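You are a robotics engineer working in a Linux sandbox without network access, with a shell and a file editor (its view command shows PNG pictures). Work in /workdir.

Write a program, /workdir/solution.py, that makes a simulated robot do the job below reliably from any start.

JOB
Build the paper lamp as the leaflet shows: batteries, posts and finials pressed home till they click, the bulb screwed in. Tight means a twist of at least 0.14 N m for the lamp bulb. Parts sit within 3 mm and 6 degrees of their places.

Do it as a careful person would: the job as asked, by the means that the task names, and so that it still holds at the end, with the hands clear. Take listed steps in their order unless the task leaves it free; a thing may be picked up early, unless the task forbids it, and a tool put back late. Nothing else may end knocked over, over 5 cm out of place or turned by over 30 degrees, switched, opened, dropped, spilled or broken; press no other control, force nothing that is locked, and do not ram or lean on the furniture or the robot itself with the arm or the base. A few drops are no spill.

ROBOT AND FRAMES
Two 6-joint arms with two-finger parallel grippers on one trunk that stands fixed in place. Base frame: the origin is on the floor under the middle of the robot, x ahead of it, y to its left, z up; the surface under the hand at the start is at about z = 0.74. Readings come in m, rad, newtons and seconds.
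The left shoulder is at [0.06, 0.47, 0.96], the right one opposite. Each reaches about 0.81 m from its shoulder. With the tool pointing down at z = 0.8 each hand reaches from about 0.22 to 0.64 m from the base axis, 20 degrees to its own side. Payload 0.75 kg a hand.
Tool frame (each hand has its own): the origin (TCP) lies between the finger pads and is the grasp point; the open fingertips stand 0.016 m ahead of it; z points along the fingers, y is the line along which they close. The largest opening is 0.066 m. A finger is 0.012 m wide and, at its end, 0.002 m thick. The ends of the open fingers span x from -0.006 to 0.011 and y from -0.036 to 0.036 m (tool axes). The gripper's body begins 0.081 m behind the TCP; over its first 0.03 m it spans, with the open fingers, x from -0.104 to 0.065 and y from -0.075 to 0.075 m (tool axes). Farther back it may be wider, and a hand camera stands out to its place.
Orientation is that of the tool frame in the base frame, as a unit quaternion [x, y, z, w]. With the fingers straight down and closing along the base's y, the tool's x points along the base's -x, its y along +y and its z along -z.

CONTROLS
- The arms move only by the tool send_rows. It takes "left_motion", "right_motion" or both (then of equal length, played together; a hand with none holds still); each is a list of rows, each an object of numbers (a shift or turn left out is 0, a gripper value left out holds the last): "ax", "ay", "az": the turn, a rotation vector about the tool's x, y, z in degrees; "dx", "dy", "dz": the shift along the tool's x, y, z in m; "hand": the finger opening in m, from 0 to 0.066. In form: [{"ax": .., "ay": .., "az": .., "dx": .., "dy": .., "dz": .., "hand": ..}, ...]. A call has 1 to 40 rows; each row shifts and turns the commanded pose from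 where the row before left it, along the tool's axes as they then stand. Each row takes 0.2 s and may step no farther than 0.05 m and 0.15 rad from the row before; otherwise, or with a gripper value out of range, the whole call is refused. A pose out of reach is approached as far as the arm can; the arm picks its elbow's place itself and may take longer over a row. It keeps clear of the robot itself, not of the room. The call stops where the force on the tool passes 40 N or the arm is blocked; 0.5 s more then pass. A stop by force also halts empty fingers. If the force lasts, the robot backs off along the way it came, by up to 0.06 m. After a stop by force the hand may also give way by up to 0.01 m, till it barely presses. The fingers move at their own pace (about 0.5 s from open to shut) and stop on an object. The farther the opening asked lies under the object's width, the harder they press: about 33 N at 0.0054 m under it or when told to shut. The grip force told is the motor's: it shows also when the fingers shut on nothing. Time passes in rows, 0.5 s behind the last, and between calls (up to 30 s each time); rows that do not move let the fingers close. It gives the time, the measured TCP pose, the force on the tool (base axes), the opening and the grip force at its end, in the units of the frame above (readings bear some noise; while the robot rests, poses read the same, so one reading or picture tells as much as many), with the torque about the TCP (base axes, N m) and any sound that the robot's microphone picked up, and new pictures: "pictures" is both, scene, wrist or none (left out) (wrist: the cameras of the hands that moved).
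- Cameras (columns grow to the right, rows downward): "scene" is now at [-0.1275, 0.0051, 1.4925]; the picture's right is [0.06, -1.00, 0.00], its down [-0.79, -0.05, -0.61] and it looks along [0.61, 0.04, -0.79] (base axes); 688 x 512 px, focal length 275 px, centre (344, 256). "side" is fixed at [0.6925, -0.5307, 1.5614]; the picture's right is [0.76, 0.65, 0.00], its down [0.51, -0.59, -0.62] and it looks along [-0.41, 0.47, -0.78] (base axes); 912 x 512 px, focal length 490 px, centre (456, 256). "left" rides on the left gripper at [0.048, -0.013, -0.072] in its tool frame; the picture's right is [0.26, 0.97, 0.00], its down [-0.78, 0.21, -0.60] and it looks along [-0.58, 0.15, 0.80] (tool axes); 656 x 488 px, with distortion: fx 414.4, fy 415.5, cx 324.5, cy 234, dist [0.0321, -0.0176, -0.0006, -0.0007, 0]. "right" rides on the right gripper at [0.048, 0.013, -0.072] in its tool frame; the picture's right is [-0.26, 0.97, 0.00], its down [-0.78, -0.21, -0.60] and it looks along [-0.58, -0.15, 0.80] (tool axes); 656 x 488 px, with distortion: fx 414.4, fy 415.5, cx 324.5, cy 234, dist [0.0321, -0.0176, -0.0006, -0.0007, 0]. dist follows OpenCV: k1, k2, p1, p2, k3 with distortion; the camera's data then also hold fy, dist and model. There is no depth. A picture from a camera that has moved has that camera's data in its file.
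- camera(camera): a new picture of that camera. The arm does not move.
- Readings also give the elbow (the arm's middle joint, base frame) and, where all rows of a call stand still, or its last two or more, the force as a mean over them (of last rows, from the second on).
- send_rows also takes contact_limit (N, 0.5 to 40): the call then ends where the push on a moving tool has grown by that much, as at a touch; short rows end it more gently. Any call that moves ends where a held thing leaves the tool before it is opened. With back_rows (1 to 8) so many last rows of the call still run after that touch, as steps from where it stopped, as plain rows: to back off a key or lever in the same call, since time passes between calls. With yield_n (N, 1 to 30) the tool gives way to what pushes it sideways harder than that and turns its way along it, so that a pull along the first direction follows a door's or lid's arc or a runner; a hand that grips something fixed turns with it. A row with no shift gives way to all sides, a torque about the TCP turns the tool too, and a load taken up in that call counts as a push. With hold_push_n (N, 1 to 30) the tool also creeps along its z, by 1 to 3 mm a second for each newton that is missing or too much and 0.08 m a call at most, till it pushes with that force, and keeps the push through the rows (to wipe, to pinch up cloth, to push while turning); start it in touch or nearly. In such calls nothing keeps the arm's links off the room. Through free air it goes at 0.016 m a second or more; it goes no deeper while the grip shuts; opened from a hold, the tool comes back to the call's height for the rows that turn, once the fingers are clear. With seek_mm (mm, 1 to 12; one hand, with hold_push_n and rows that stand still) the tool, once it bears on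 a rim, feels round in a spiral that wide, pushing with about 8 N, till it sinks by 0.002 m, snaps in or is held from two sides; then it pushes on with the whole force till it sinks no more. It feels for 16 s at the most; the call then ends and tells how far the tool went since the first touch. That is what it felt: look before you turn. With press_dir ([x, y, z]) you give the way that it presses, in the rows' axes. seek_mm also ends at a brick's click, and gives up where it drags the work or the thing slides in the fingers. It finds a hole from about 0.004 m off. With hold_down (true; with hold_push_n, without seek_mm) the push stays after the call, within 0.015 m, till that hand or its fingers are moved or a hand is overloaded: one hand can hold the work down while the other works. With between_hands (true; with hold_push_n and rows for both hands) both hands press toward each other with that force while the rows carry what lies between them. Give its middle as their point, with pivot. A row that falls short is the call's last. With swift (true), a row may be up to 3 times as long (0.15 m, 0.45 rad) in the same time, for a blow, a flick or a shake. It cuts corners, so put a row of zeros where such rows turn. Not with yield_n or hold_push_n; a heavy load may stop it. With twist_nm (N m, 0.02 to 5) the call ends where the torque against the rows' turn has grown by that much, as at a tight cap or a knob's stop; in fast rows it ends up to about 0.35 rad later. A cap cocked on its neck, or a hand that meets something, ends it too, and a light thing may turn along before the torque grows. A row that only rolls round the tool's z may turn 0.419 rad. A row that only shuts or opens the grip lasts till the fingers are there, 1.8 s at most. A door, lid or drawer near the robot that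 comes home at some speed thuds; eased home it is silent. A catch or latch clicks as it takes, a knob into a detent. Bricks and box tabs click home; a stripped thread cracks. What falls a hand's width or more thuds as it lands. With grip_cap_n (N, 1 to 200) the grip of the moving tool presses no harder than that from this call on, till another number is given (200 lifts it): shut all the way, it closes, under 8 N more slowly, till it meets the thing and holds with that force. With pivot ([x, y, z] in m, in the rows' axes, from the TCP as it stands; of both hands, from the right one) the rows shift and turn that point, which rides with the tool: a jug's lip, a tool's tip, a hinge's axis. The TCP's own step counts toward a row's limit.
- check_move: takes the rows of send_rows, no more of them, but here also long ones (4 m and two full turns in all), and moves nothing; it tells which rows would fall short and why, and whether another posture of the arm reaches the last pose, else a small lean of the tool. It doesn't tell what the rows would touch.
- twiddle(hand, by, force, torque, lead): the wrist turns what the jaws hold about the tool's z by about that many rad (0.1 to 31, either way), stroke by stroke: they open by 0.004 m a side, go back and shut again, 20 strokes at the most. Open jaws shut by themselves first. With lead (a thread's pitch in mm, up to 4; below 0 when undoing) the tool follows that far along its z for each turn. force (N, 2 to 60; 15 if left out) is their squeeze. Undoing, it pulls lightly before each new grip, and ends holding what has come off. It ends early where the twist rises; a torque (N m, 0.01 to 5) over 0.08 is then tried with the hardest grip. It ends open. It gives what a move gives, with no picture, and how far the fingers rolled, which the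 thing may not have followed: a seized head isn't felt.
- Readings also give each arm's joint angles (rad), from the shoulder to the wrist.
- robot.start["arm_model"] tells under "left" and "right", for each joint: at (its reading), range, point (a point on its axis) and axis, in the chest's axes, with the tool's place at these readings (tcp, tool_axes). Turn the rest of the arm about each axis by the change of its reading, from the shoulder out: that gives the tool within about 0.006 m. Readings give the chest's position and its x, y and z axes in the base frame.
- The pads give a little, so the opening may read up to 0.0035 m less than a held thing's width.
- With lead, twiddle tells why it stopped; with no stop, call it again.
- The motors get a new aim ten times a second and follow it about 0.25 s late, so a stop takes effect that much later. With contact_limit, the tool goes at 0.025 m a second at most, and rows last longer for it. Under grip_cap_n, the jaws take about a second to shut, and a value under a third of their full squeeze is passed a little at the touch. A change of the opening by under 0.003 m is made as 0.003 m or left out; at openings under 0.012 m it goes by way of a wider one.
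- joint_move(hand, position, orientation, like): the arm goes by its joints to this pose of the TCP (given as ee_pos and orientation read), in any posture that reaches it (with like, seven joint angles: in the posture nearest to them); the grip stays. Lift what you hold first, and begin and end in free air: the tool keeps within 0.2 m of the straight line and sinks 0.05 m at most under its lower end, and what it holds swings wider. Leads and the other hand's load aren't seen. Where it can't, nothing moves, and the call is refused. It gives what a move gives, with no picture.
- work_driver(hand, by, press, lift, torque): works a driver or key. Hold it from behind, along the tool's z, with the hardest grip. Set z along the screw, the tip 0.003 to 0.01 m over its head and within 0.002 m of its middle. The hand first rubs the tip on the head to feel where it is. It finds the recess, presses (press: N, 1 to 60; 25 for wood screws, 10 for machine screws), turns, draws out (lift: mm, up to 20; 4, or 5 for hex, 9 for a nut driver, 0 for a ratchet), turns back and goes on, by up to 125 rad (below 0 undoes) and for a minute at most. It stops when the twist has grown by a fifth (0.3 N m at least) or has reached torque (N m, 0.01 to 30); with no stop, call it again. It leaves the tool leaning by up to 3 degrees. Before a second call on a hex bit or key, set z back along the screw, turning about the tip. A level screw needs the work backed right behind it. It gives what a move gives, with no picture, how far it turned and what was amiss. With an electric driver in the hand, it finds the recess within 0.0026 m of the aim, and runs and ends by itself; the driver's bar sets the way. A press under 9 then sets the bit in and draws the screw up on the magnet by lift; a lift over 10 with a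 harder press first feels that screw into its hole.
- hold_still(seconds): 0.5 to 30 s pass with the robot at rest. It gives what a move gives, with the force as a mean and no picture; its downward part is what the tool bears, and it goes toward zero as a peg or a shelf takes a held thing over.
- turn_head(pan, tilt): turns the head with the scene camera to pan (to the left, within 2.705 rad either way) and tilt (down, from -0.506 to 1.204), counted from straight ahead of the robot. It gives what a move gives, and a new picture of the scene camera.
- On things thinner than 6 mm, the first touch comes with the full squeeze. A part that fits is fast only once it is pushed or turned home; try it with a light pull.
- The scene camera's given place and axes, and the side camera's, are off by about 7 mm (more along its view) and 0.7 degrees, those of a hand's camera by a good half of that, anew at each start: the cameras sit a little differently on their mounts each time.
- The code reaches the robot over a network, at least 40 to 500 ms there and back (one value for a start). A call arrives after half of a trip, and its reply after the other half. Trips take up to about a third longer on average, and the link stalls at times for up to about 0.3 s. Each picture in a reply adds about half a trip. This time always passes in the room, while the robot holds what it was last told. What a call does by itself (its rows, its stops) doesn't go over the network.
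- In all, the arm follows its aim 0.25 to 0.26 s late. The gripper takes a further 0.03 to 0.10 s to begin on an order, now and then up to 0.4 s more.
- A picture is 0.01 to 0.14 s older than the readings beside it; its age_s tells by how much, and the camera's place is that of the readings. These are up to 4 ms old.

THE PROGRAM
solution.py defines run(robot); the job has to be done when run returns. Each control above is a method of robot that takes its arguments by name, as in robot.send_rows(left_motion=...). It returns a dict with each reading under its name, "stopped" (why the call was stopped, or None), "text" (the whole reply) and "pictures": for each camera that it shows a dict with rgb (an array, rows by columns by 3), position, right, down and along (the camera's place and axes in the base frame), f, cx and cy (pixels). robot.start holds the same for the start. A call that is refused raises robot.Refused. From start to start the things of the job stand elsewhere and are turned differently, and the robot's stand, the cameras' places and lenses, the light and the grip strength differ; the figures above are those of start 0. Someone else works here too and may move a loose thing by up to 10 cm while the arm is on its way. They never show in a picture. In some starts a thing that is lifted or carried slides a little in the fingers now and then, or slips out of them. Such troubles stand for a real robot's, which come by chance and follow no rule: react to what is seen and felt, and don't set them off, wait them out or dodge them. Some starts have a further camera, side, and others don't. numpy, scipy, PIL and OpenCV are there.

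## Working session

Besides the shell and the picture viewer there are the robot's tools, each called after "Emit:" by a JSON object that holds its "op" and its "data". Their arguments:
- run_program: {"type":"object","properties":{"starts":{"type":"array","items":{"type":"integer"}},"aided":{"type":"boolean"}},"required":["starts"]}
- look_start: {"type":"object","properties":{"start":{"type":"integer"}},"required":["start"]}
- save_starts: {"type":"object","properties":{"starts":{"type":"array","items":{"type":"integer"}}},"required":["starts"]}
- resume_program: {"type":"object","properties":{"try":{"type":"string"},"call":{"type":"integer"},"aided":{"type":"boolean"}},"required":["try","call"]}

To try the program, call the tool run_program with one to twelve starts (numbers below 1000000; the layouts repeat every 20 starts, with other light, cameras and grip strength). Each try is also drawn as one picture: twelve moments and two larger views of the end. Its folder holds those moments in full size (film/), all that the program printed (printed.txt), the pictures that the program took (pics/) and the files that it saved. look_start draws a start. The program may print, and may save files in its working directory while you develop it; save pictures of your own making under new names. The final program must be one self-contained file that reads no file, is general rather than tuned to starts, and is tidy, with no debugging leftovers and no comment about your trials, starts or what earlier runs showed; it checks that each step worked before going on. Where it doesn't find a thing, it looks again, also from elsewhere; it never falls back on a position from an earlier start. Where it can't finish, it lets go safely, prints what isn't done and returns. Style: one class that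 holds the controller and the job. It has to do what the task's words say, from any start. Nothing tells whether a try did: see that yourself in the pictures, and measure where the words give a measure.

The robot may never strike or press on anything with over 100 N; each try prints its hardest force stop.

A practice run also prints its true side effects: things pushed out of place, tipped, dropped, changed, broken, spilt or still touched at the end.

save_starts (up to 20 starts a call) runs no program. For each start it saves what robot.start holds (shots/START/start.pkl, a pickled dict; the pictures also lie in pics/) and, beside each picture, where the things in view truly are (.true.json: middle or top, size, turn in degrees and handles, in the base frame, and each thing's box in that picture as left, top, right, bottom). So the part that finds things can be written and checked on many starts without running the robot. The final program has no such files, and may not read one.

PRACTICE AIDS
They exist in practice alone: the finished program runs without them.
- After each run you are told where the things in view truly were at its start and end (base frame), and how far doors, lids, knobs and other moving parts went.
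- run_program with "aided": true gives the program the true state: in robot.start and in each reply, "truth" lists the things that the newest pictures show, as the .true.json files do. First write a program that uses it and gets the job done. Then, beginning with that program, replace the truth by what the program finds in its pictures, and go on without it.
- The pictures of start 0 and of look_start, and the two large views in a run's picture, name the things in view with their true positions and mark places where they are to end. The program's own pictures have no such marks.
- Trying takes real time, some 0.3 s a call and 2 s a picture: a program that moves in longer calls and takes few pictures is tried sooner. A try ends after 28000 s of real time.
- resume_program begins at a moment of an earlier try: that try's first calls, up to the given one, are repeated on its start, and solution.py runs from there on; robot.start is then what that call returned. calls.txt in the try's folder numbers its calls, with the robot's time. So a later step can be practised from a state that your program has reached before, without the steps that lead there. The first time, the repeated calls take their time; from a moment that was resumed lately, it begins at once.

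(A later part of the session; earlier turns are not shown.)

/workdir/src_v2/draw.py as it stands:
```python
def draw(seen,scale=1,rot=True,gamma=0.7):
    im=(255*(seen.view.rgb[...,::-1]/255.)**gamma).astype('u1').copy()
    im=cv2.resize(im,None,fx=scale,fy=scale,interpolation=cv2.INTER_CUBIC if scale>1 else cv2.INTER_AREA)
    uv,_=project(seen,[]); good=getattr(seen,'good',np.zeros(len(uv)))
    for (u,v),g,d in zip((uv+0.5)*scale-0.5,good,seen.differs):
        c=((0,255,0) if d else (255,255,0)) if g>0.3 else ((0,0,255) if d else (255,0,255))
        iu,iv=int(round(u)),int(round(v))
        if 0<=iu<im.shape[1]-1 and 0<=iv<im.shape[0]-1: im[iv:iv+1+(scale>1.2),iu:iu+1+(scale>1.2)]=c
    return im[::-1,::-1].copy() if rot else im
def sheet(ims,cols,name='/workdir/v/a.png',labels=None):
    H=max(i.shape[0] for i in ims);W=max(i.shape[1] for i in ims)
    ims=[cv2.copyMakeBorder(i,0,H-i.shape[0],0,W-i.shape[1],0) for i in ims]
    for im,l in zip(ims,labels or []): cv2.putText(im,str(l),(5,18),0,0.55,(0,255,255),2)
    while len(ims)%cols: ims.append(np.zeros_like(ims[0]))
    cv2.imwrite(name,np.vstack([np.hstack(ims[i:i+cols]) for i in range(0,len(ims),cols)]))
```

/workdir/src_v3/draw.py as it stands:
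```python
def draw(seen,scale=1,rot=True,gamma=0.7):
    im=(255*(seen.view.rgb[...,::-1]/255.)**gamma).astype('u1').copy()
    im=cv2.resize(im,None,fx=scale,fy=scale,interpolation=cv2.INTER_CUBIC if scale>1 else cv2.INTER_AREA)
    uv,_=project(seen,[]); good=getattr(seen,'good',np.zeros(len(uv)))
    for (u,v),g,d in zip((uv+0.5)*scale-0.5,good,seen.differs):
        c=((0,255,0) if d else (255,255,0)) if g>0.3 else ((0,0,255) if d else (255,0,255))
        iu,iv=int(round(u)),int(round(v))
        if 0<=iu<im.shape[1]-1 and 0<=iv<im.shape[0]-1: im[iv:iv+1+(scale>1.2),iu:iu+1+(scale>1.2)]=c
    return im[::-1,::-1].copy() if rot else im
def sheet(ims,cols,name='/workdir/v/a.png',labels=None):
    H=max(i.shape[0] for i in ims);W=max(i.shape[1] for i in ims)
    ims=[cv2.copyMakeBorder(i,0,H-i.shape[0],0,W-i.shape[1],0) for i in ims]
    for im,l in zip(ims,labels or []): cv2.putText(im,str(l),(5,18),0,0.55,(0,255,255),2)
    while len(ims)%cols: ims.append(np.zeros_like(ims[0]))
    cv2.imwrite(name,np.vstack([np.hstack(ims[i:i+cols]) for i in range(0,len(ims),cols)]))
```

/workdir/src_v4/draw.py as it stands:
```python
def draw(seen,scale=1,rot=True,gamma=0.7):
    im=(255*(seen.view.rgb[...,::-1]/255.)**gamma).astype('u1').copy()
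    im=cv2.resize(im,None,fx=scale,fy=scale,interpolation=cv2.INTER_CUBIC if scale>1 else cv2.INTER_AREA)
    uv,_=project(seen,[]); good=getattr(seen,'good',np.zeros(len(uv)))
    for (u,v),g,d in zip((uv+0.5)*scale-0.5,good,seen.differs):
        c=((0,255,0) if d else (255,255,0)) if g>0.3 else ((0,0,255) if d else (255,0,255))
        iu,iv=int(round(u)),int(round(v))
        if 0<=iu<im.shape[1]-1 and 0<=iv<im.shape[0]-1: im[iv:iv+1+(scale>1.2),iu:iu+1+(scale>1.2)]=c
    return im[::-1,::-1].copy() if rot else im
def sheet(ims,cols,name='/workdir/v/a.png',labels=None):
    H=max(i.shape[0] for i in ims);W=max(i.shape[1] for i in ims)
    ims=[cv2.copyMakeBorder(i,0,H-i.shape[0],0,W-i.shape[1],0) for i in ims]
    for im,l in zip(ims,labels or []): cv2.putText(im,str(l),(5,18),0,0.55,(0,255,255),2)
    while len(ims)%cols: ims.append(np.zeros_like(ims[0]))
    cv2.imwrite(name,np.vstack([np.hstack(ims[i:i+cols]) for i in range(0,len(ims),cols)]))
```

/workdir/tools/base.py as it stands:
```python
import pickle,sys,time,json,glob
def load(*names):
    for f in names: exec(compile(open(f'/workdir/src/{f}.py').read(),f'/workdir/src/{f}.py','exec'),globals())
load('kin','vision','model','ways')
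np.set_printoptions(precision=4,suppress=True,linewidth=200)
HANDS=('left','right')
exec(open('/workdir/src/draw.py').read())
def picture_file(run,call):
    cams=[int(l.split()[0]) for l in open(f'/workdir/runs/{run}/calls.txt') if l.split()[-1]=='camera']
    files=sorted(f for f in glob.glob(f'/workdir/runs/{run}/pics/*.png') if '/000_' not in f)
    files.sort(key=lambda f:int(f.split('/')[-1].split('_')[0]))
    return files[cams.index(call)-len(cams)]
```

```bash
cd /workdir && L(){ awk -F'[][ ]' -v a=$2 -v b=$3 '$2>=a && $2<=b' runs/020_start$1/dev.txt | grep -v CHECKPOINT | cut -c1-${4:-200}; }; L 148 603 672; cat tools/zoom.py tools/ocrop.py
```

```text
[603 1014] see 150 l [0.3, -0.1, 0.0, -0.4, 0.0, 0.3] r [-0.0, 0.1, 0.0, 0.1, -0.1, 0.2] 0.77/776 panel 0.76/232 [-0.3, -0.5, 1.3, 0.8, 5.0, -9.0]
[603 1014] rival 0.7563 232.5 0.7718 214.1 [-0.3 -0.8  0.3 -1.7  4.2 12.2]
[603 1014] misfit panel [ 1.   1.1 -0.1] [  4.  -2. -13.]
[603 1014] DONE panel
[603 1014] TAKE panel [-0.1601 -0.2707  0.    ] right z [-0.7833  0.     -0.6216] at [0.    0.    0.127] put_in 2.517
[606 1028] see 151 r [-0.2, -0.2, -0.1, 1.2, -0.2, -0.5] 0.66/291 panel 0.53/150 [-0.4, -0.2, 0.1, -1.8, -0.1, 0.8]
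[608 1030] see 152 r [0.1, -0.1, 0.0, -0.2, 0.1, -0.0] 0.57/224 panel 0.53/119 [-0.3, -0.1, -0.1, -1.1, 0.0, -0.2]
[609 1031] at part right [0.3779 0.4057 0.9473]
[610 1032] closed 0.0032
[611 1034] lift 0.0175 [ 0.7956  0.0174 16.7673] [-3.7, -3.0, -7.7]
[612 1036] lift 0.035 [ 0.565   0.0127 33.7419] [-2.7, -1.9, -8.9]
[613 1036] see 153 r [0.0, -0.0, 0.0, 0.1, 0.1, -0.2] 0.44/188 panel 0.38/87 [2.9, 0.9, -1.0, 3.8, -13.3, 7.2]
[613 1036] rival 0.3795 87.6 0.4591 88.72 [ 2.3 -0.9  0.7 -3.7  9.9 -7.3]
[613 1036] rival 0.3795 87.6 0.4597 88.74 [ 2.3 -0.9  0.7 -3.7 10.3 -7.4]
[613 1036] STEP put_in right 0.9952 0
[620 1059] see 154 l [0.7, -0.2, 0.3, 1.3, -0.7, 0.3] r [0.2, -0.1, -0.1, 0.1, 0.0, -0.1] 0.79/1108 panel 0.59/323 [-1.6, 0.0, 0.8, 2.1, 12.7, -1.8]
[620 1059] rival 0.59 323.9 0.549 320.9 [ 0.1 -0.   1.9 -2.2  0.3  1.8]
[620 1059] base share 0.4539 24.47
[620 1059] misfit panel [ -4.6  -0.3 184.8] [ 6. 14.  2.]
[623 1061] see 155 l [0.3, -0.0, 0.1, 0.1, -0.1, -0.3] r [0.2, -0.1, 0.0, 0.1, 0.0, -0.1] 0.78/1180 panel 0.61/386 [-0.2, -0.1, -0.0, -1.3, 0.6, -0.3]
[623 1061] rival 0.6127 386.7 0.6154 385.7 [ 0.1  0.1 -0.   1.  -0.7  0.2]
[623 1061] misfit panel [  0.   -1.8 167. ] [-7. -3.  2.]
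[623 1061] misfit panel [  0.   -1.8 167. ] [-7. -3.  2.]
[626 1063] see 156 l [0.2, 0.0, 0.0, 0.1, -0.2, -0.2] r [0.2, 0.0, 0.1, -0.0, -0.0, 0.0] 0.77/1179 panel 0.58/378 [-0.0, -0.1, -0.0, -1.3, 0.2, -0.3]
[626 1063] rival 0.5833 378.2 0.5867 376.9 [ 0.1  0.1 -0.   0.9 -0.4  0.3]
[626 1063] misfit panel [ -0.4  -0.1 167.8] [-3.  1.  8.]
[629 1067] see 157 l [0.0, 0.0, 0.1, -0.1, -0.0, 0.1] r [-0.1, -0.1, -0.1, 0.2, 0.2, -0.1] 0.78/1192 panel 0.65/415 [0.1, 0.1, 0.0, 0.9, -0.7, -0.4]
[629 1067] rival 0.6454 415.2 0.6429 414.9 [ 0.  -0.1 -0.  -0.4  0.   0.2]
[629 1067] misfit panel [  0.8  -3.4 148.9] [-8. -3.  5.]
[629 1067] misfit panel [  0.8  -3.4 148.9] [-8. -3.  5.]
[629 1067] misfit panel [  0.8  -3.4 148.9] [-8. -3.  5.]
[629 1067] misfit panel [  0.8  -3.4 148.9] [-8. -3.  5.]
[632 1070] see 158 l [0.1, 0.0, 0.1, 0.0, -0.1, 0.1] r [0.1, -0.0, -0.0, -0.1, 0.1, -0.0] 0.75/1142 panel 0.60/403 [-0.1, 0.0, 0.0, -0.0, 0.5, -0.0]
[632 1070] rival 0.6014 403.1 0.6032 403.2 [ 0.1 -0.  -0.  -0.1 -0.2  0. ]
[632 1070] misfit panel [ -0.9  -3.2 142.1] [-11.   2.   1.]
[632 1070] misfit panel [ -0.9  -3.2 142.1] [-11.   2.   1.]
[635 1072] see 159 l [0.1, 0.0, 0.0, 0.0, -0.2, 0.1] r [0.0, -0.1, -0.0, 0.0, 0.0, -0.2] 0.76/1163 panel 0.64/406 [-0.1, 0.0, 0.0, 0.3, 0.4, 0.2]
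[635 1072] rival 0.637 406.2 0.6401 406.2 [ 0.  -0.  -0.  -0.   0.2 -0.1]
[635 1072] misfit panel [ -1.5   0.9 142.2] [4. 2. 3.]
[638 1076] see 160 l [0.1, 0.0, 0.0, 0.0, -0.1, 0.1] r [0.1, -0.1, -0.0, 0.1, 0.1, 0.0] 0.77/1137 panel 0.61/386 [0.1, 0.1, -0.0, 0.7, -0.1, -0.5]
[638 1076] rival 0.6133 386.8 0.6068 386.9 [ 0.  -0.  -0.  -0.3 -0.   0. ]
[638 1076] misfit panel [ -0.2  -2.3 134.8] [-16.   8.   2.]
[639 1078] pressed 5 [1.1, 3.0, 10.8] [0.09, -0.25, 0.29] False
[642 1079] see 161 l [0.0, -0.0, -0.1, 0.0, -0.4, 0.1] r [0.1, -0.0, 0.0, 0.1, -0.1, -0.1] 0.77/1095 panel 0.63/384 [-3.7, 0.2, 0.1, 1.5, 29.9, 0.3]
[642 1079] rival 0.6308 384.6 0.6271 384.8 [-0.1 -0.1  0.  -0.7  0.9 -0.1]
[642 1079] misfit panel [ -0.6  -1.9 133.3] [-7. 38. 11.]
[643 1082] pressed 9 [-1.9, 3.2, 15.2] [-0.03, -0.36, 0.33] False
[646 1083] see 162 l [0.0, -0.1, -0.0, -0.0, -0.2, -0.0] r [-0.0, -0.0, -0.1, -0.0, 0.0, -0.1] 0.72/1057 panel 0.48/372 [-8.5, 0.1, 0.4, 1.0, 68.1, -0.5]
[646 1083] rival 0.4765 372.7 0.4839 378.4 [-0.1 -0.   3.4 -0.4  0.5 -0.4]
[646 1083] misfit panel [ -1.5  -3.1 130.1] [ 3. 99. 26.]
[646 1083] misfit panel [ -1.5  -3.1 130.1] [ 3. 99. 26.]
[649 1086] see 163 l [-0.0, 0.1, -0.1, -0.5, -0.0, -0.1] r [0.1, -0.0, -0.1, 0.0, -0.1, -0.0] 0.55/1040 panel 0.13/397 [0.9, 0.1, 1.5, 0.6, -9.2, 1.0]
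[649 1086] rival 0.1272 397.3 0.3182 374.8 [-14.3   0.1   5.9   0.1 125.4  -1.3]
[649 1086] rival 0.1272 397.3 0.2947 380.5 [-15.6   0.    5.3   0.1 139.8  -1.9]
[649 1086] rival 0.1272 397.3 0.1023 406.4 [ -6.7  -0.3 -26.4   0.3 188.4  -2.3]
[649 1086] rival 0.1272 397.3 0.1915 397.9 [-17.7  -0.    5.8  -0.2 112.6  -1.3]
[649 1086] rival 0.1272 397.3 0.1142 249.8 [ 101.6   -0.5   24.6   -4.4 -742.7    4.6]
[649 1086] rival 0.1272 397.3 0.1832 331.7 [-135.6    1.2   78.1    5.2 1166.3   -9.4]
[649 1086] rival 0.1272 397.3 0.2936 223.4 [  125.6     0.    104.1    -7.8 -1456.3    10. ]
[649 1086] rival 0.1272 397.3 0.1993 201.5 [-130.     1.7  137.3    7.2 1550.4  -12.3]
[649 1086] misfit panel [  9.1 -10.9 127.9] [-29.  26.  44.]
[649 1086] misfit panel [  9.1 -10.9 127.9] [-29.  26.  44.]
[649 1086] misfit panel [  9.1 -10.9 127.9] [-29.  26.  44.]
[654 1092] see 164 l [0.1, -0.0, 0.1, 0.2, 0.0, 0.1] r [0.2, 0.1, -0.0, -0.3, -0.2, -0.4] 0.53/1138 panel 0.11/470 [-1.8, -0.2, 1.2, 19.2, 5.9, 15.2]
[654 1092] rival 0.1116 470.3 0.233 149.3 [  -4.1   11.4 -127.6   10.7  -12.   -63.1]
[656 1101] see 165 r [0.6, -0.4, -0.3, 0.1, 0.2, -0.5] 0.65/1045 panel 0.16/44 [-0.0, 0.0, 0.8, -2.4, -1.7, 1.2]
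[658 1104] see 166 l [0.4, -0.3, 0.1, 1.1, 0.1, -0.3] 0.73/1094 panel 0.21/128 [-0.8, 0.1, -5.8, 8.9, -13.6, 5.8]
[661 1120] see 167 r [0.5, -0.5, 0.3, 0.3, 1.0, 1.3] 0.69/1097 panel 0.04/44 [0.1, 0.4, -2.1, -17.7, 1.5, 1.3]
[663 1125] see 168 r [0.1, -0.1, 0.0, -0.6, 0.5, 1.0] 0.62/803 panel 0.23/148 [-0.8, -0.1, 0.2, 7.6, -21.5, 0.9]
[665 1130] see 169 l [0.3, -0.0, -0.0, 0.4, 0.2, 0.4] 0.66/767 panel 0.02/160 [-0.2, -0.1, 0.0, 5.8, -7.5, -4.3]
[667 1132] see 170 r [0.3, -0.2, 0.0, 0.1, 0.4, -0.0] 0.64/869 panel 0.06/185 [-0.2, 0.3, -0.1, -13.4, -7.1, -4.4]
[667 1132] SETBACK a panel is not in sight
[669 1134] see 171 r [0.2, 0.1, 0.2, -0.6, -0.2, 0.4] 0.72/1072 panel 0.18/117 [0.7, 0.3, -1.3, -7.3, 20.2, 1.7]
[672 1145] see 172 r [0.2, -0.4, 0.2, 0.3, 0.0, 0.8] 0.73/1362 panel 0.12/52 [0.1, 0.4, -1.5, -16.7, 2.9, 2.6]
exec(open('/workdir/tools/base.py').read())
# zoom on the focus part: args run:shot:hand:kindname[:index]
run_items=sys.argv[3:]; S=float(sys.argv[2]); ims=[];labs=[]
for a in run_items:
    run,shot,h,name=a.split(':')[:4]; L=[e for e in pickle.load(open(f'/workdir/runs/{run}/log.pkl','rb')) if e.get('shot')==int(shot)][0]
    v=[v for v in L['views'] if v['h'][0]==h][0]
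    tools=[T for n,T in v['bodies'] if n=='gripper']
    T=min([T for n,T in v['bodies'] if n==name],key=lambda T:min(np.linalg.norm(apply(T,globals()[name.upper()].heart)-G[:3,3]) for G in tools))
    z=float(a.split(':')[4]) if len(a.split(':'))>4 else 0.005
    p=apply(inverse(v['C']),apply(T,(0,0,z))); uv=p[:2]/p[2]*415+[324,233.5]
    im=cv2.imread(f"/workdir/runs/{run}/see{int(shot):03d}_{v['h']}.jpg")[::-1,::-1].copy(); r=int(1.5*S*1e-3*415/p[2])
    c=cv2.resize(cv2.getRectSubPix(im,(r,r),tuple(map(float,1.5*uv))),(380,380),interpolation=cv2.INTER_CUBIC)
    up=v['C'][2,:2]; 
    ims.append(c[::-1,::-1].copy() if up[1]>0 else c); labs.append(a[9:]+f' {p[2]:.2f}')
sheet(ims,int(sys.argv[1]),labels=labs)
# ocrop.py cols size zoom run:shot:hand[:du:dv] ... (overlays)
import sys,cv2,numpy as np
exec(open('/workdir/src/draw.py').read())
cols=int(sys.argv[1]); S=int(sys.argv[2]); Z=float(sys.argv[3]); ims=[]; labs=[]
for a in sys.argv[4:]:
    p=a.split(':'); h={'l':'left','r':'right'}[p[2]]
    im=cv2.imread(f'/workdir/runs/{p[0]}/see{int(p[1]):03d}_{h}.jpg'); du,dv=(int(p[3]),int(p[4])) if len(p)>3 else (0,0)
    im=cv2.getRectSubPix(im,(int(S*1.5),int(S*1.5)),(1.5*(331+du),1.5*(254+dv))) if S else im
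    ims.append(cv2.resize(im,None,fx=Z/1.5,fy=Z/1.5,interpolation=cv2.INTER_CUBIC if Z>1.5 else cv2.INTER_AREA)); labs.append(a[4:])
sheet(ims,cols,labels=labs)
```

```bash
cd /workdir && python3 tools/ocrop.py 3 0 0.8 020_start148:160:l 020_start148:162:l 020_start148:163:l 020_start148:160:r 020_start148:162:r 020_start148:163:r; cat src/model.py | sed -n 1,206p
```

```text
# The kit's frame has its origin under the middle of the base, on top of the mat; x points away from the robot.
def box(x, y, z, sx, sy, sz, rounding=0.0):
    """A rounded box for keeping clear of: its middle, its inner half sizes and its rounding."""
    return [x, y, z, sx / 2 - rounding, sy / 2 - rounding, sz / 2 - rounding, rounding]


def model(name, solids, boxes, play=(0.001, 0.001, 0.001, 0.01, 0.01, 0.01), **traits):
    """A kind of thing: its looks, its boxes and its traits.

    A part has so much play in its holder. Lying about, it shows so much area of its colour within the radius of
    its heart, and has one of its rests: an attitude, the heart's height, and turns about the vertical."""
    return Record(**vars(shape(solids)), name=name, boxes=np.array(boxes), play=play, **traits)


CORNERS = np.array([(1, 1), (1, -1), (-1, 1), (-1, -1)])
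FLUSH = 0.0001
POST_STANDS = [(-0.155, 0.15 + 0.065 * k) for k in range(4)]
PANEL_STANDS = [(-0.16, -0.15 - 0.06 * k) for k in range(4)]
RINGS = [(-0.155, 0.07, 0.013, 0.0075, 0.012), (-0.155, 0.015, 0.013, 0.0075, 0.012), (-0.155, -0.06, 0.015, 0.0072, 0.014)]
RAILS = [(0.0, 0.178), (0.0, 0.262)]
TABLE_TOP, BASE_TOP, SOCKET_TOP, PITCH = -0.004, 0.03, 0.045, 0.06
WELLS = [(0.038, 0.018), (0.038, -0.018)]
LYING, ALL_WAYS = ry(np.pi / 2), np.arange(24) * np.pi / 12
LEAFLET = pose(ry(0.45), (0.125, 0, 0))
PLATFORM = box(-0.132, 0, 0.616, 0.6, 1.4, 0.4, 0.02)

GROUND = model('ground', [
    block(0.2, 0, 0.93, 1.1, -0.03, TABLE_TOP, 'table', traced=False),
    block(-0.07, 0, 0.34, 0.82, -0.014, 0, 'mat', spacing=0.004137),
], [box(0.2, 0, -0.1 + TABLE_TOP, 1.1, 1.6, 0.2), box(-0.07, 0, -0.05, 0.34, 0.82, 0.1), box(0, 0.6, 0.04, 0.5, 0.3, 0.1)])

HOLDERS = model('holders', [
    *(block(x, y, 0.032, 0.032, -0.002, 0.018, 'pine') for x, y in POST_STANDS),
    *(block(x, y, 0.12, 0.016, -0.002, 0.02, 'pine') for x, y in PANEL_STANDS),
    *(block(x, y, 0.16, 0.01, -0.002, 0.012, 'pine') for x, y in RAILS),
    *(lathe(x, y, [(outer, -0.002), (outer, top)], 'pine') for x, y, outer, _, top in RINGS),
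    *(lathe(x, y, [(inner, 0), (inner, top + FLUSH)], 'hole') for x, y, _, inner, top in RINGS),
], [*(box(x, y, 0.009, 0.032, 0.032, 0.018) for x, y in POST_STANDS),
    *(box(x, y, 0.01, 0.12, 0.016, 0.02) for x, y in PANEL_STANDS),
    *(box(x, y, 0.006, 0.16, 0.01, 0.012) for x, y in RAILS),
    *(box(x, y, 0, a * outer, b * outer, 2 * top, 0.003) for x, y, outer, _, top in RINGS for a, b in ((2, 1.2), (1.2, 2)))])

BASE = model('base', [
    block(0, 0, 0.152, 0.152, 0, BASE_TOP, 'wood'),
    block(0, 0, 0.162, 0.162, 0, 0.009, 'wood'),
    *(block(x, y, 0.0126, 0.0126, 0.02, BASE_TOP + FLUSH, 'hole') for x, y in CORNERS * PITCH),
    *(lathe(x, y, [(0.0074, 0.02), (0.0074, BASE_TOP + FLUSH)], 'hole') for x, y in WELLS),
    lathe(0, 0, [(0.013, 0.02), (0.013, SOCKET_TOP)], 'white'),
    lathe(0, 0, [(0.0071, 0.02), (0.0071, SOCKET_TOP + FLUSH)], 'steel'),
    block(0.0223, 0, 0.0095, 0.05, 0.02, BASE_TOP + FLUSH, 'label'),
], [box(0, 0, 0.015, 0.152, 0.152, 0.03), box(0, 0, 0.0045, 0.162, 0.162, 0.009), box(0, 0, 0.03, 0.026, 0.026, 0.03, 0.004)],
    play=[0.001, 0.001, 0.0001, 0.0005, 0.0005, 0.005], heart=(0, 0, 0.03))


def rail(a, b):
    """One of the four rails that form a post's grooves, which flare at the top."""
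    return loft([rectangle(a * inner, a * 0.01, b * inner, b * 0.01, z)
                 for inner, z in ((0.0028, 0.017), (0.0028, 0.14), (0.005, 0.151))], 'wood')


POST = model('post', [
    loft([rectangle(-half, half, -half, half, z) for half, z in ((0.0045, 0.0005), (0.006, 0.0025), (0.006, 0.018))], 'wood'),
    *(rail(a, b) for a, b in CORNERS),
    block(0, 0, 0.01, 0.01, 0.017, 0.151, 'wood'),
    *(block(0, 0, *sides, 0.018, 0.14, 'hole', traced=False) for sides in ((0.0194, 0.0056), (0.0056, 0.0194))),
    lathe(0, 0, [(0.0039, 0.15), (0.0039, 0.1715), (0.002, 0.175)], 'wood', sides=16),
], [box(0, 0, 0.009, 0.012, 0.012, 0.018), box(0, 0, 0.084, 0.02, 0.02, 0.134), box(0, 0, 0.16, 0.008, 0.008, 0.03, 0.004)],
    play=[0.0003, 0.0003, 0.0003, 0.01, 0.01, 0.01], colour='wood', heart=(0, 0, 0.084), area=0.0035, radius=0.092,
    rests=[(LYING, 0.01, ALL_WAYS)])

PANEL = model('panel', [
    *(block(a * 0.0495, 0, 0.009, 0.005, 0, 0.134, 'wood') for a in (-1, 1)),
    *(block(0, 0, 0.104, 0.005, z, z + 0.0065, 'wood') for z in (0, 0.1275)),
    block(0, 0, 0.1, 0.002, 0.004, 0.13, 'paper', traced=False),
], [box(0, 0, 0.067, 0.108, 0.005, 0.134)],
    play=[0.001, 0.0005, 0.0003, 0.02, 0.001, 0.004], heart=(0, 0, 0.067), radius=0.055, rests=[(np.eye(3), 0.067, [0])])

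BARS = [(0.0607, 0, 0.0306, 0.152), (-0.0607, 0, 0.0306, 0.152), (0, 0.0607, 0.152, 0.0306), (0, -0.0607, 0.152, 0.0306)]
FRAME = model('frame', [
    *(block(*bar, 0, 0.012, 'wood') for bar in BARS),
    *(lathe(x, y, [(0.0047, 0.006), (0.0047, 0.012 + FLUSH)], 'hole', sides=16) for x, y in CORNERS * PITCH),
], [box(x, y, 0.006, sx, sy, 0.012) for x, y, sx, sy in BARS],
    play=[0.002, 0.002, 0.0002, 0.001, 0.001, 0.01], colour='wood', heart=(0, 0, 0.006), area=0.016, radius=0.108,
    rests=[(np.eye(3), 0.006, ALL_WAYS / 4), (np.eye(3), 0.018, ALL_WAYS / 4)])

BATTERY = model('battery', [
    lathe(0, 0, [(0.0068, 0), (0.0068, 0.0357)], 'green'),
    lathe(0, 0, [(0.0068, 0.0357), (0.0068, 0.0488)], 'copper'),
], [box(0, 0, 0.025, 0.014, 0.014, 0.05, 0.005)],
    colour='green', heart=(0, 0, 0.0185), area=0.0005, radius=0.032,
    rests=[(LYING, 0.007, ALL_WAYS), (np.eye(3), 0.0185, [0])])

BULB = model('bulb', [
    lathe(0, 0, [(0.0062, 0.001), (0.0062, 0.0136)], 'steel'),
    lathe(0, 0, [(0.0075, 0.0136), (0.0188, 0.0397), (0.0202, 0.046), (0.0196, 0.0578), (0.0139, 0.0658), (0.004, 0.07)], 'white'),
], [box(0, 0, 0.05, 0.04, 0.04, 0.04, 0.02), box(0, 0, 0.032, 0.03, 0.03, 0.03, 0.015), box(0, 0, 0.012, 0.014, 0.014, 0.024, 0.005)],
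    colour='white', heart=(0, 0, 0.045), area=0.0015, radius=0.045,
    rests=[(ry(1.274), 0.0185, ALL_WAYS), (LYING, 0.02, ALL_WAYS), (np.eye(3), 0.046, [0])])

FINIAL = model('finial', [
    lathe(0, 0, [(0.0088, 0), (0.0088, 0.018), (0.006, 0.0212)], 'brass'),
    lathe(0, 0, [(0.0042, -FLUSH), (0.0042, 0.01)], 'hole', traced=False),
], [box(0, 0, 0.0105, 0.018, 0.018, 0.021, 0.006)],
    colour='brass', heart=(0, 0, 0.0103), area=0.00035, radius=0.014,
    rests=[(np.eye(3), 0.0103, [0]), (LYING, 0.009, ALL_WAYS), (rx(np.pi), 0.0109, [0])])

ROOF = model('roof', [
    block(0, 0, 0.088, 0.088, 0, 0.008, 'wood', traced=False),
    loft([rectangle(-half, half, -half, half, z) for half, z in ((0.049, 0.0078), (0.049, 0.0102), (0.016, 0.023))], 'wood'),
    lathe(0, 0, [(0.0079, 0.022), (0.0079, 0.041)], 'brass'),
    lathe(0, 0, [(0.0079, 0.04), (0.0099, 0.0418), (0.0099, 0.0424), (0.008, 0.044)], 'brass'),
], [box(0, 0, 0.006, 0.098, 0.098, 0.012), box(0, 0, 0.009, 0.075, 0.075, 0.018), box(0, 0, 0.012, 0.048, 0.048, 0.024),
    box(0, 0, 0.034, 0.018, 0.018, 0.02, 0.006)],
    colour='wood', heart=(0, 0, 0.012), area=0.008, radius=0.07,
    rests=[(np.eye(3), 0.012, ALL_WAYS / 4)])

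STOCK = [(FRAME, 1), (ROOF, 1), (POST, 4), (BULB, 1), (BATTERY, 2), (FINIAL, 4)]
STEPS = [BATTERY, BULB, POST, PANEL, FRAME, FINIAL, ROOF]
LAYOUT = [(BASE, pose()), (FRAME, shift(0, 0.22, 0.012)), *((POST, shift(x, y, 0.001)) for x, y in POST_STANDS),
          *((PANEL, pose(rx(-0.04), (x, y - 0.0005, 0))) for x, y in PANEL_STANDS)]


def finger(side):
    """A finger in the tool's frame, when the hand is shut."""
    def section(x0, x1, y0, y1, z):
        return rectangle(x0, x1, side * y0, side * y1, z)
    tip, middle = (-0.0015, 0.0086, 0.0, 0.002, 0.0159), (-0.016, 0.0167, 0.004, 0.0198, -0.025)
    root = [(-0.017, 0.0177, 0.0035, 0.0208, -0.0249), (-0.029, 0.034, 0.003, 0.021, -0.06), (-0.029, 0.034, 0.003, 0.021, -0.08)]
    return model('finger', [loft([section(*tip), section(*middle)], 'finger', spacing=0.00113),
                            loft([section(*ring) for ring in root], 'finger', traced=False)],
                 [box(0.0025, side * 0.003, 0.01, 0.014, 0.006, 0.012), box(0.002, side * 0.007, -0.003, 0.023, 0.011, 0.014),
                  box(0.0005, side * 0.011, -0.018, 0.032, 0.016, 0.016), box(0.001, side * 0.013, -0.054, 0.056, 0.02, 0.056, 0.004)])


FINGERS = [finger(-1), finger(1)]
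GRIPPER_BOXES = [box(0.002, 0, -0.097, 0.064, 0.15, 0.034), box(-0.083, 0, -0.115, 0.046, 0.046, 0.046, 0.008),
                 box(-0.045, 0, -0.125, 0.05, 0.036, 0.03), box(0, 0, -0.165, 0.07, 0.07, 0.14, 0.025),
                 box(0.048, 0, -0.081, 0.036, 0.052, 0.03, 0.008)]
GRIPPER = model('gripper', [block(x, y, 2 * (a + r), 2 * (b + r), z - c - r, z + c + r, 'finger', traced=False)
                            for x, y, z, a, b, c, r in GRIPPER_BOXES], GRIPPER_BOXES)


# ---------------------------------------------------------------- keeping clear

def shell(boxes, spacing, margin=0.0):
    """Spheres (x, y, z, radius) that cover the skin of rounded boxes."""
    spheres = []
    for *middle, a, b, c, rounding in boxes:
        halves = np.array([a, b, c])
        counts = np.where(halves < 0.25 * spacing, 1, np.ceil(2 * halves / spacing) + 1).astype(int)
        grid = np.stack(np.meshgrid(*(np.linspace(-1, 1, n) * (n > 1) for n in counts)), -1).reshape(-1, 3)
        grid = grid[((np.abs(grid) == 1) | (counts == 1)).any(1)]
        spheres.append(np.c_[middle + grid * halves, np.full(len(grid), rounding + (halves * (counts == 1)).max() + margin)])
    return np.vstack(spheres)


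def finger_skin():
    """Points on the finger that lies toward the tool's y, when the hand is shut."""
    sections = np.array([(-0.075, -0.024, 0.028, 0.003, 0.022), (-0.05, -0.028, 0.032, 0.003, 0.022),
                         (-0.025, -0.016, 0.0175, 0.004, 0.02), (0.016, -0.002, 0.009, 0.0, 0.0025)])
    points = []
    for z in (0.016, 0.011, 0.006, 0.0, -0.007, -0.015, -0.025, -0.037, -0.05, -0.065):
        x0, x1, y0, y1 = (np.interp(z, sections[:, 0], column) for column in sections[:, 1:].T)
        points += [(x, y, z, 0.0) for x in np.linspace(x0, x1, 3 if z > -0.02 else 5) for y in (y0, y1)]
    return np.array(points)


FINGER_SKIN, GRIPPER_SKIN = finger_skin(), shell(GRIPPER_BOXES, 0.019, margin=0.004)


def fingers_skin(width):
    one = FINGER_SKIN + [0, width / 2, 0, 0]
    return np.vstack([one, one * [1, -1, 1, 1]])


def hand_boxes(T, width):
    return [(T, GRIPPER.boxes)] + [(T @ shift(0, side * width / 2, 0), one.boxes) for side, one in zip((-1, 1), FINGERS)]


def moved(T, spheres):
    return np.c_[apply(T, spheres[:, :3]), spheres[:, 3]]


def obstacles(placements):
    """Gathers pairs of a pose and its boxes for quick measuring."""
    axes = np.concatenate([np.tile(T[:3, :3], (len(boxes), 1, 1)) for T, boxes in placements])
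    middle = np.vstack([apply(T, np.asarray(boxes)[:, :3]) for T, boxes in placements])
    sizes = np.vstack([np.asarray(boxes)[:, 3:] for _, boxes in placements])
    extent = np.einsum('mij,mj->mi', np.abs(axes), sizes[:, :3]) + sizes[:, 3:]
    return Record(axes=axes, origin=np.einsum('mi,mij->mj', middle, axes), half=sizes[:, :3], rounding=sizes[:, 3],
                  low=middle - extent, high=middle + extent)


def gap(spheres, things, enough=0.05):
    """The least distance between the spheres and the obstacles, up to what is enough."""
    centres, radii = spheres[:, :3], spheres[:, 3:]
    near = ((things.low < (centres + radii).max(0) + enough) & (things.high > (centres - radii).min(0) - enough)).all(1)
    if not near.any():
        return enough
    out = np.abs(centres @ things.axes[near] - things.origin[near, None]) - things.half[near, None]
    x, y, z = out.transpose(2, 0, 1)
    outside = np.sqrt(np.maximum(x, 0) ** 2 + np.maximum(y, 0) ** 2 + np.maximum(z, 0) ** 2)
    distance = outside + np.minimum(np.maximum(np.maximum(x, y), z), 0) - things.rounding[near, None] - radii.T
    return min(distance.min(), enough)
```

View /workdir/v/a.png

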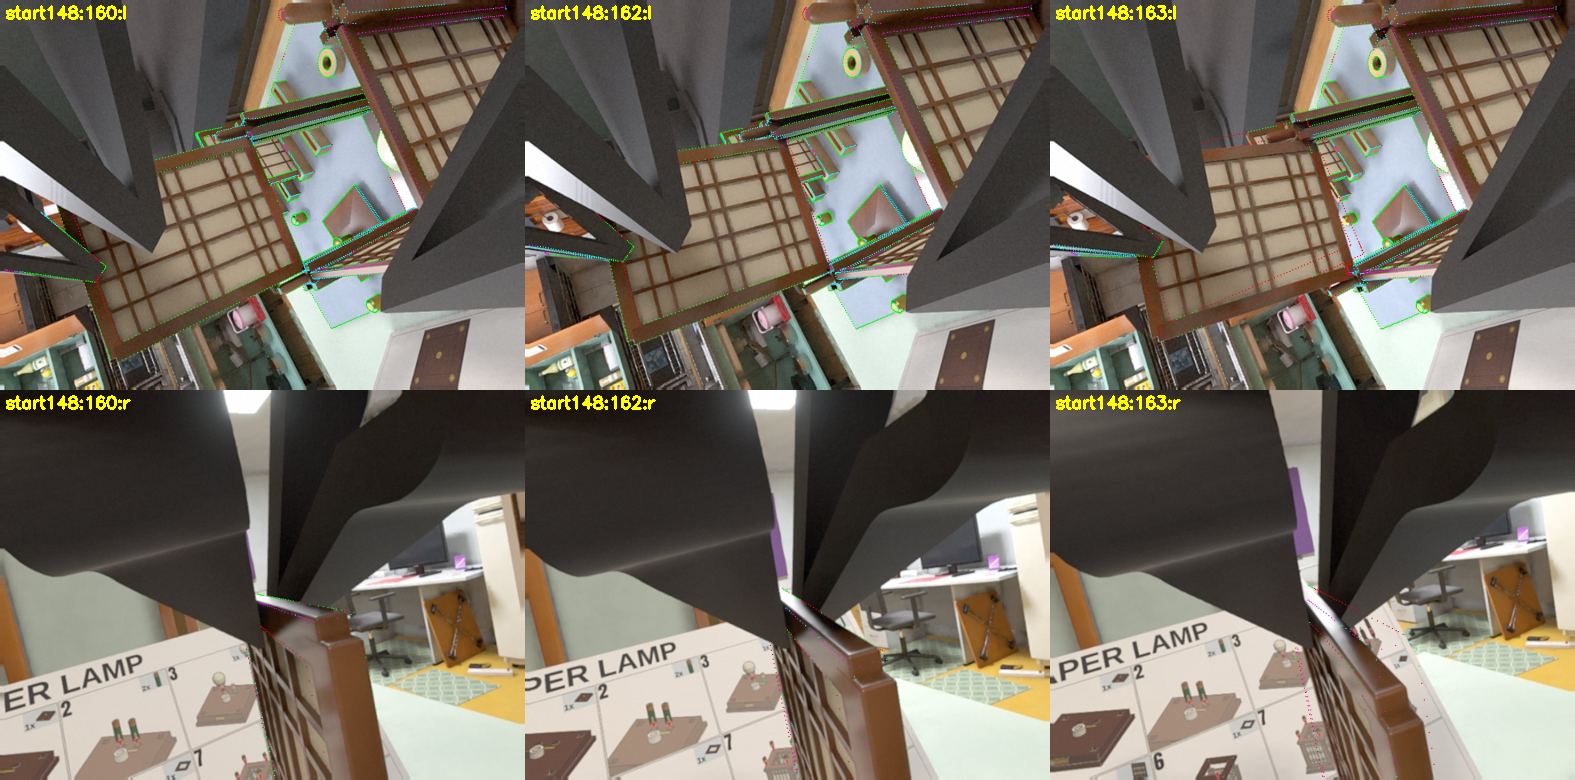

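```bash
cd /workdir && L(){ awk -F'[][ ]' -v a=$2 -v b=$3 '$2>=a && $2<=b' runs/020_start$1/dev.txt | grep -v CHECKPOINT | cut -c1-${4:-200}; }; echo 149; L 149 471 499 | uniq -f2| head -40; echo 151;  L 151 476 529 | uniq -f2 | head -70
```

```text
149
[471 804] see 116 l [-0.2, 0.2, 0.0, 0.2, -0.2, 0.2] r [-0.1, -0.1, 0.1, 0.1, 0.1, -0.1] 0.76/1359 post 0.66/355 [1.3, 0.2, 0.2, -2.7, 7.8, 5.3]
[471 804] rival 0.6646 355.4 0.6977 355.4 [ 0.   0.   4.5  0.6 -0.8  1.9]
[471 804] misfit post [ 0.1 -0.4 -4.4] [ 0.  1. -3.]
[471 804] DONE post
[471 804] TAKE panel [-0.1604 -0.2103 -0.0006] right z [-0.1987  0.     -0.9801] at [ 0.028 -0.     0.127] pass_over -0.8147
[474 828] see 117 r [0.0, -0.0, -0.2, 0.6, -0.2, -0.4] 0.77/506 panel 0.83/90 [-0.1, -0.8, 0.0, -10.0, -0.0, -0.6]
[476 830] see 118 r [0.0, -0.3, 0.0, -0.0, 0.1, -0.3] 0.83/368 panel 0.83/74 [-0.0, -0.1, -0.0, -3.4, -0.0, -2.1]
[478 833] at part right [ 0.1764 -0.4088 -0.1088]
[479 834] closed 0.0035
[480 836] lift 0.0175 [-0.2406  0.1911 17.7841] [-1.9, -0.5, -9.4]
[481 838] lift 0.035 [ 0.2952  0.6705 35.0879] [-1.1, -0.9, -9.1]
[482 838] see 119 r [0.0, 0.1, -0.2, 0.2, -0.2, -0.4] 0.68/327 panel 0.62/72 [0.6, 1.0, -0.2, 6.6, -4.6, -0.2]
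[482 838] rival 0.6188 72.71 0.5268 72.71 [ 0.5 -1.1 -1.4 -7.2 -8.   0.3]
[482 838] STEP pass_over right -2.281 
[485 847] see 120 r [0.0, -0.2, -0.2, 0.4, 0.1, 0.5] 0.67/343 panel 0.27/86 [0.4, -0.0, 0.2, 0.0, -0.5, 0.6]
[485 847] rival 0.2658 86 0.2703 83.69 [-0.7  0.   0.2  0.   6.3 -0.6]
[485 847] rival 0.2658 86 0.2705 84.41 [-1.7  0.   0.3  0.   9.2 -0.7]
[485 847] rival 0.2658 86 0.4734 88.4 [-70.4   0.3  34.6  -0.2 603.8  -4.6]
[485 847] JUMP
[485 847] see 121 r [-0.0, -0.0, -0.1, -0.1, 0.1, 0.2] 0.75/373 panel 0.65/108 [-0.0, -0.2, 0.0, -13.1, 0.2, -18.2]
[488 852] see 122 l [-0.2, -0.0, -0.0, 1.3, -1.1, -0.2] r [-0.0, -0.1, 0.0, -0.3, 0.0, -0.1] 0.77/814 panel 0.46/161 [1.0, -0.0, -0.5, -1.4, -7.1, 0.3]
[488 852] rival 0.4597 161.7 0.5377 154.3 [  7.2   0.3  -6.5   2.2 -44.6  -0.9]
[488 852] SETBACK a straight way is out of reach
[488 852] SETBACK no way leads on with the panel
[488 852] SETBACK panel 1 could not be put in
[491 877] see 123 r [0.0, -0.0, -0.2, 0.1, 0.2, -0.4] 0.77/441 panel 0.45/56 [0.3, -0.0, -0.1, 14.8, -3.3, -2.2]
[491 877] rival 0.4519 56.38 0.1256 57.19 [ -1.    0.    0.5 -14.9   8.7   2.2]
[497 887] see 124 r [-0.0, -0.0, -0.0, 0.2, 0.2, -0.1] 0.80/532 panel 0.12/20 [-0.1, -0.1, -0.1, 23.6, -1.6, 30.4]
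[499 894] cpu 127.6 real 2023 MB 249
151
[476 836] see 115 l [-0.4, 0.0, -0.2, 0.2, -0.9, 0.4] r [0.0, 0.1, 0.1, 0.2, -0.1, -0.1] 0.70/1332 post 0.65/388 [-0.0, 1.4, 0.1, 6.1, 11.9, 11.7]
[476 836] rival 0.6466 388.2 0.6579 389.4 [-0.   0.1  3.8  1.2 -0.5  6.1]
[476 836] misfit post [ 0.2  0.  -3.6] [-2.  1. -8.]
[476 836] DONE post
[476 836] TAKE panel [-0.1598 -0.2106 -0.    ] right z [-0.1987  0.     -0.9801] at [ 0.028 -0.     0.127] pass_over -0.8799
[480 866] see 116 r [0.4, -0.0, 0.1, 0.3, 0.7, -0.5] 0.73/620 panel 0.58/112 [-0.9, -0.5, -0.1, -27.3, -0.1, -6.5]
[482 868] see 117 r [0.1, 0.1, -0.1, 0.2, -0.1, -0.3] 0.74/479 panel 0.66/83 [-0.1, -0.0, 0.0, -0.0, -0.0, -1.7]
[483 870] at part right [0.9262 0.3017 0.0034]
[484 870] closed 0.0035
[485 872] lift 0.0175 [-0.6824  0.1517 17.2202] [-1.5, -2.5, -9.2]
[486 874] lift 0.035 [-0.8641 -0.4092 34.5353] [-1.7, -0.8, -8.1]
[487 874] see 118 r [0.0, 0.0, -0.0, -0.2, -0.0, -0.1] 0.68/456 panel 0.74/89 [0.6, 2.2, -0.7, 12.4, -4.5, -0.8]
[487 874] rival 0.7377 89 0.2059 82.57 [  4.4  -2.2  -3.6 -12.3 -34.    0.9]
[487 874] STEP pass_over right -2.37 
[490 883] see 119 r [-0.2, -0.2, -0.1, 0.4, 0.8, 0.3] 0.64/395 panel 0.20/91 [-0.6, -0.0, 0.3, 1.9, 4.4, 0.3]
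[490 883] rival 0.2028 91.93 0.201 91.69 [-1.1  0.1  2.  -1.9  8.2 -0.4]
[490 883] rival 0.2028 91.93 0.209 92.2 [-0.7  0.1  2.1 -2.   4.6 -0.4]
[490 883] rival 0.2028 91.93 0.252 91.65 [-59.    0.3  18.1  -2.3 448.3  -6.5]
[490 883] rival 0.2028 91.93 0.1981 92.64 [  89.2    0.3   18.9   -1.7 -695.1    9.2]
[490 883] rival 0.2028 91.93 0.2569 78.04 [-83.4   0.6  42.7  -2.1 720.9 -10.1]
[490 883] rival 0.2028 91.93 0.3028 132.1 [  112.7     0.8    54.2    -1.1 -1115.     14.6]
[490 883] rival 0.2028 91.93 0.1391 69.15 [-127.1    1.5  103.5   -2.5 1200.4  -16.4]
[490 883] rival 0.2028 91.93 0.6293 68.7 [  170.7     1.1    65.7    -0.2 -1386.     17.5]
[490 883] JUMP
[490 883] see 120 r [-0.0, -0.1, -0.1, -0.0, 0.3, 0.0] 0.74/355 panel 0.59/39 [0.5, -0.0, -0.2, -0.6, -3.9, -0.5]
[494 895] see 121 l [-0.1, 0.3, -0.1, -0.4, 0.1, -0.0] r [-0.1, -0.2, -0.0, 0.0, 0.3, -0.1] 0.55/509 panel 0.13/159 [2.3, -0.1, -1.4, -0.3, -17.8, 0.4]
[494 895] rival 0.1286 159.5 0.1313 176.1 [-12.8   0.2   4.6   0.2  68.8  -1.2]
[494 895] rival 0.1286 159.5 0.1278 159 [-4.3  0.1 -1.8  0.2 33.7 -0.5]
[494 895] rival 0.1286 159.5 0.3633 169.5 [-68.4   0.5  44.5  -1.  608.8  -7.1]
[494 895] rival 0.1286 159.5 0.1698 109.5 [  18.5    0.1   -5.9    0.9 -190.6    2.1]
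[494 895] rival 0.1286 159.5 0.1928 132.5 [-111.8    1.    93.3   -1.8 1001.7  -11.9]
[494 895] rival 0.1286 159.5 0.2616 78.97 [  155.7     0.9    41.8     2.5 -1050.1    12. ]
[494 895] rival 0.1286 159.5 0.152 181 [-110.2    2.1  193.    -3.  1701.9  -20. ]
[494 895] rival 0.1286 159.5 0.1851 109.2 [  168.2     1.2    62.      2.9 -1201.7    13.7]
[497 899] see 122 l [0.0, 0.1, 0.1, 0.1, 0.0, 0.1] r [0.1, -0.1, -0.1, -0.2, 0.1, -0.1] 0.53/552 panel 0.17/163 [-2.9, 0.0, 1.2, 0.3, 18.8, 0.2]
[497 899] rival 0.1675 163.7 0.1628 163 [-6.  -0.   0.8 -0.3  4.8 -0.5]
[497 899] rival 0.1675 163.7 0.2099 150.9 [-34.2  -0.2  -7.8  -0.7 222.7  -2.8]
[497 899] rival 0.1675 163.7 0.1437 180.6 [-51.5   0.1  24.   -1.1 445.1  -5.3]
[497 899] rival 0.1675 163.7 0.2697 120.2 [ 123.3    0.1   -3.1    1.  -745.2    8.2]
[497 899] rival 0.1675 163.7 0.1252 200.2 [-88.3   0.7  82.1  -2.4 970.  -11.5]
[497 899] rival 0.1675 163.7 0.2748 118.2 [ 131.1    0.2    4.3    1.1 -758.7    8.3]
[497 899] rival 0.1675 163.7 0.0871 193.8 [-106.2    2.1  198.4   -3.6 1752.4  -20.3]
[497 899] rival 0.1675 163.7 0.1294 109.6 [  163.1     0.7    40.8     1.8 -1074.7    12. ]
[500 905] at part left [ -3.3624  -0.0097 -28.2581]
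[501 906] closed 0
[501 906] SETBACK the jaws missed the panel
[504 910] STEP pass_over right -2.322 
[505 915] REPLY send_rows stopped in row 15 (right hand): the force on the tool passed its limit at 40 N (the readings are from after the stop); the commanded pose is now the measured one
[505 915] SETBACK the right arm was stopped
[505 915] STEP pass_over right -2.245 
[509 928] see 123 r [0.0, 0.0, 0.0, 0.0, 0.0, 0.0] 0.31/40 panel 0.31/40 [0.0, 0.0, 0.0, 0.0, 0.0, 0.0]
[509 928] rival 0.312 40.6 0.2363 42.3 [  2.7   0.   -1.4   0.1 -18.4   0.1]
[509 928] rival 0.312 40.6 0.2762 42.14 [  4.   -0.   -2.4   0.1 -29.9   0.3]
[514 946] see 124 l [-0.2, 0.5, -0.3, 0.2, -0.2, -1.4] r [-0.1, 0.3, -0.0, -0.7, -0.2, 0.2] 0.75/925 panel 0.27/110 [-0.7, 0.1, 0.2, -1.2, 4.2, -0.8]
[514 946] rival 0.2659 110.5 0.2286 109.7 [  3.9  -0.   -0.8   1.3 -22.4   0.8]
[514 946] rival 0.2659 110.5 0.2786 86.14 [  9.3  -0.1  -6.2   1.3 -61.9   1.2]
[514 946] rival 0.2659 110.5 0.2328 206.5 [-61.1   0.3  29.9   0.7 460.5  -5.3]
[514 946] rival 0.2659 110.5 0.2538 41.5 [  75.8    0.1    1.6    2.1 -494.8    6.2]
[514 946] rival 0.2659 110.5 0.1393 193.7 [-98.7   0.2  50.7  -0.6 694.   -7.1]
[514 946] rival 0.2659 110.5 0.2433 50 [ 136.3    0.6   28.7    2.9 -916.8   10.8]
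[514 946] rival 0.2659 110.5 0.3126 150.1 [-114.5    1.8  188.8   -1.4 1569.3  -17.4]
[514 946] rival 0.2659 110.5 0.2197 99.69 [  182.3     1.5   102.6     4.1 -1529.3    17.6]
[517 950] see 125 l [0.0, 0.0, -0.0, 0.3, 0.5, -0.3] r [-0.0, -0.0, 0.0, -0.1, 0.0, -0.0] 0.75/1031 panel 0.26/113 [0.0, -0.0, -0.1, 0.7, -0.5, -0.2]
[517 950] rival 0.2638 113.3 0.2104 116.8 [-4.4 -0.   1.1 -0.8 26.3  0. ]
[517 950] rival 0.2638 113.3 0.2355 122.5 [-9.2 -0.   0.3 -0.9 47.9 -0.1]
[517 950] rival 0.2638 113.3 0.1689 138.1 [-53.6  -0.    9.4  -1.5 331.1  -3.5]
[517 950] rival 0.2638 113.3 0.1725 57 [  73.6    0.2   -0.9    0.5 -480.     5.4]
[517 950] rival 0.2638 113.3 0.2214 152.3 [-106.7    0.2   40.    -2.2  614.1   -6.6]
[517 950] rival 0.2638 113.3 0.2152 79.11 [  165.5     1.     51.7     2.1 -1110.     12.1]
[517 950] rival 0.2638 113.3 0.2038 189.1 [-122.3    1.4  149.9   -3.9 1344.1  -14.6]
```

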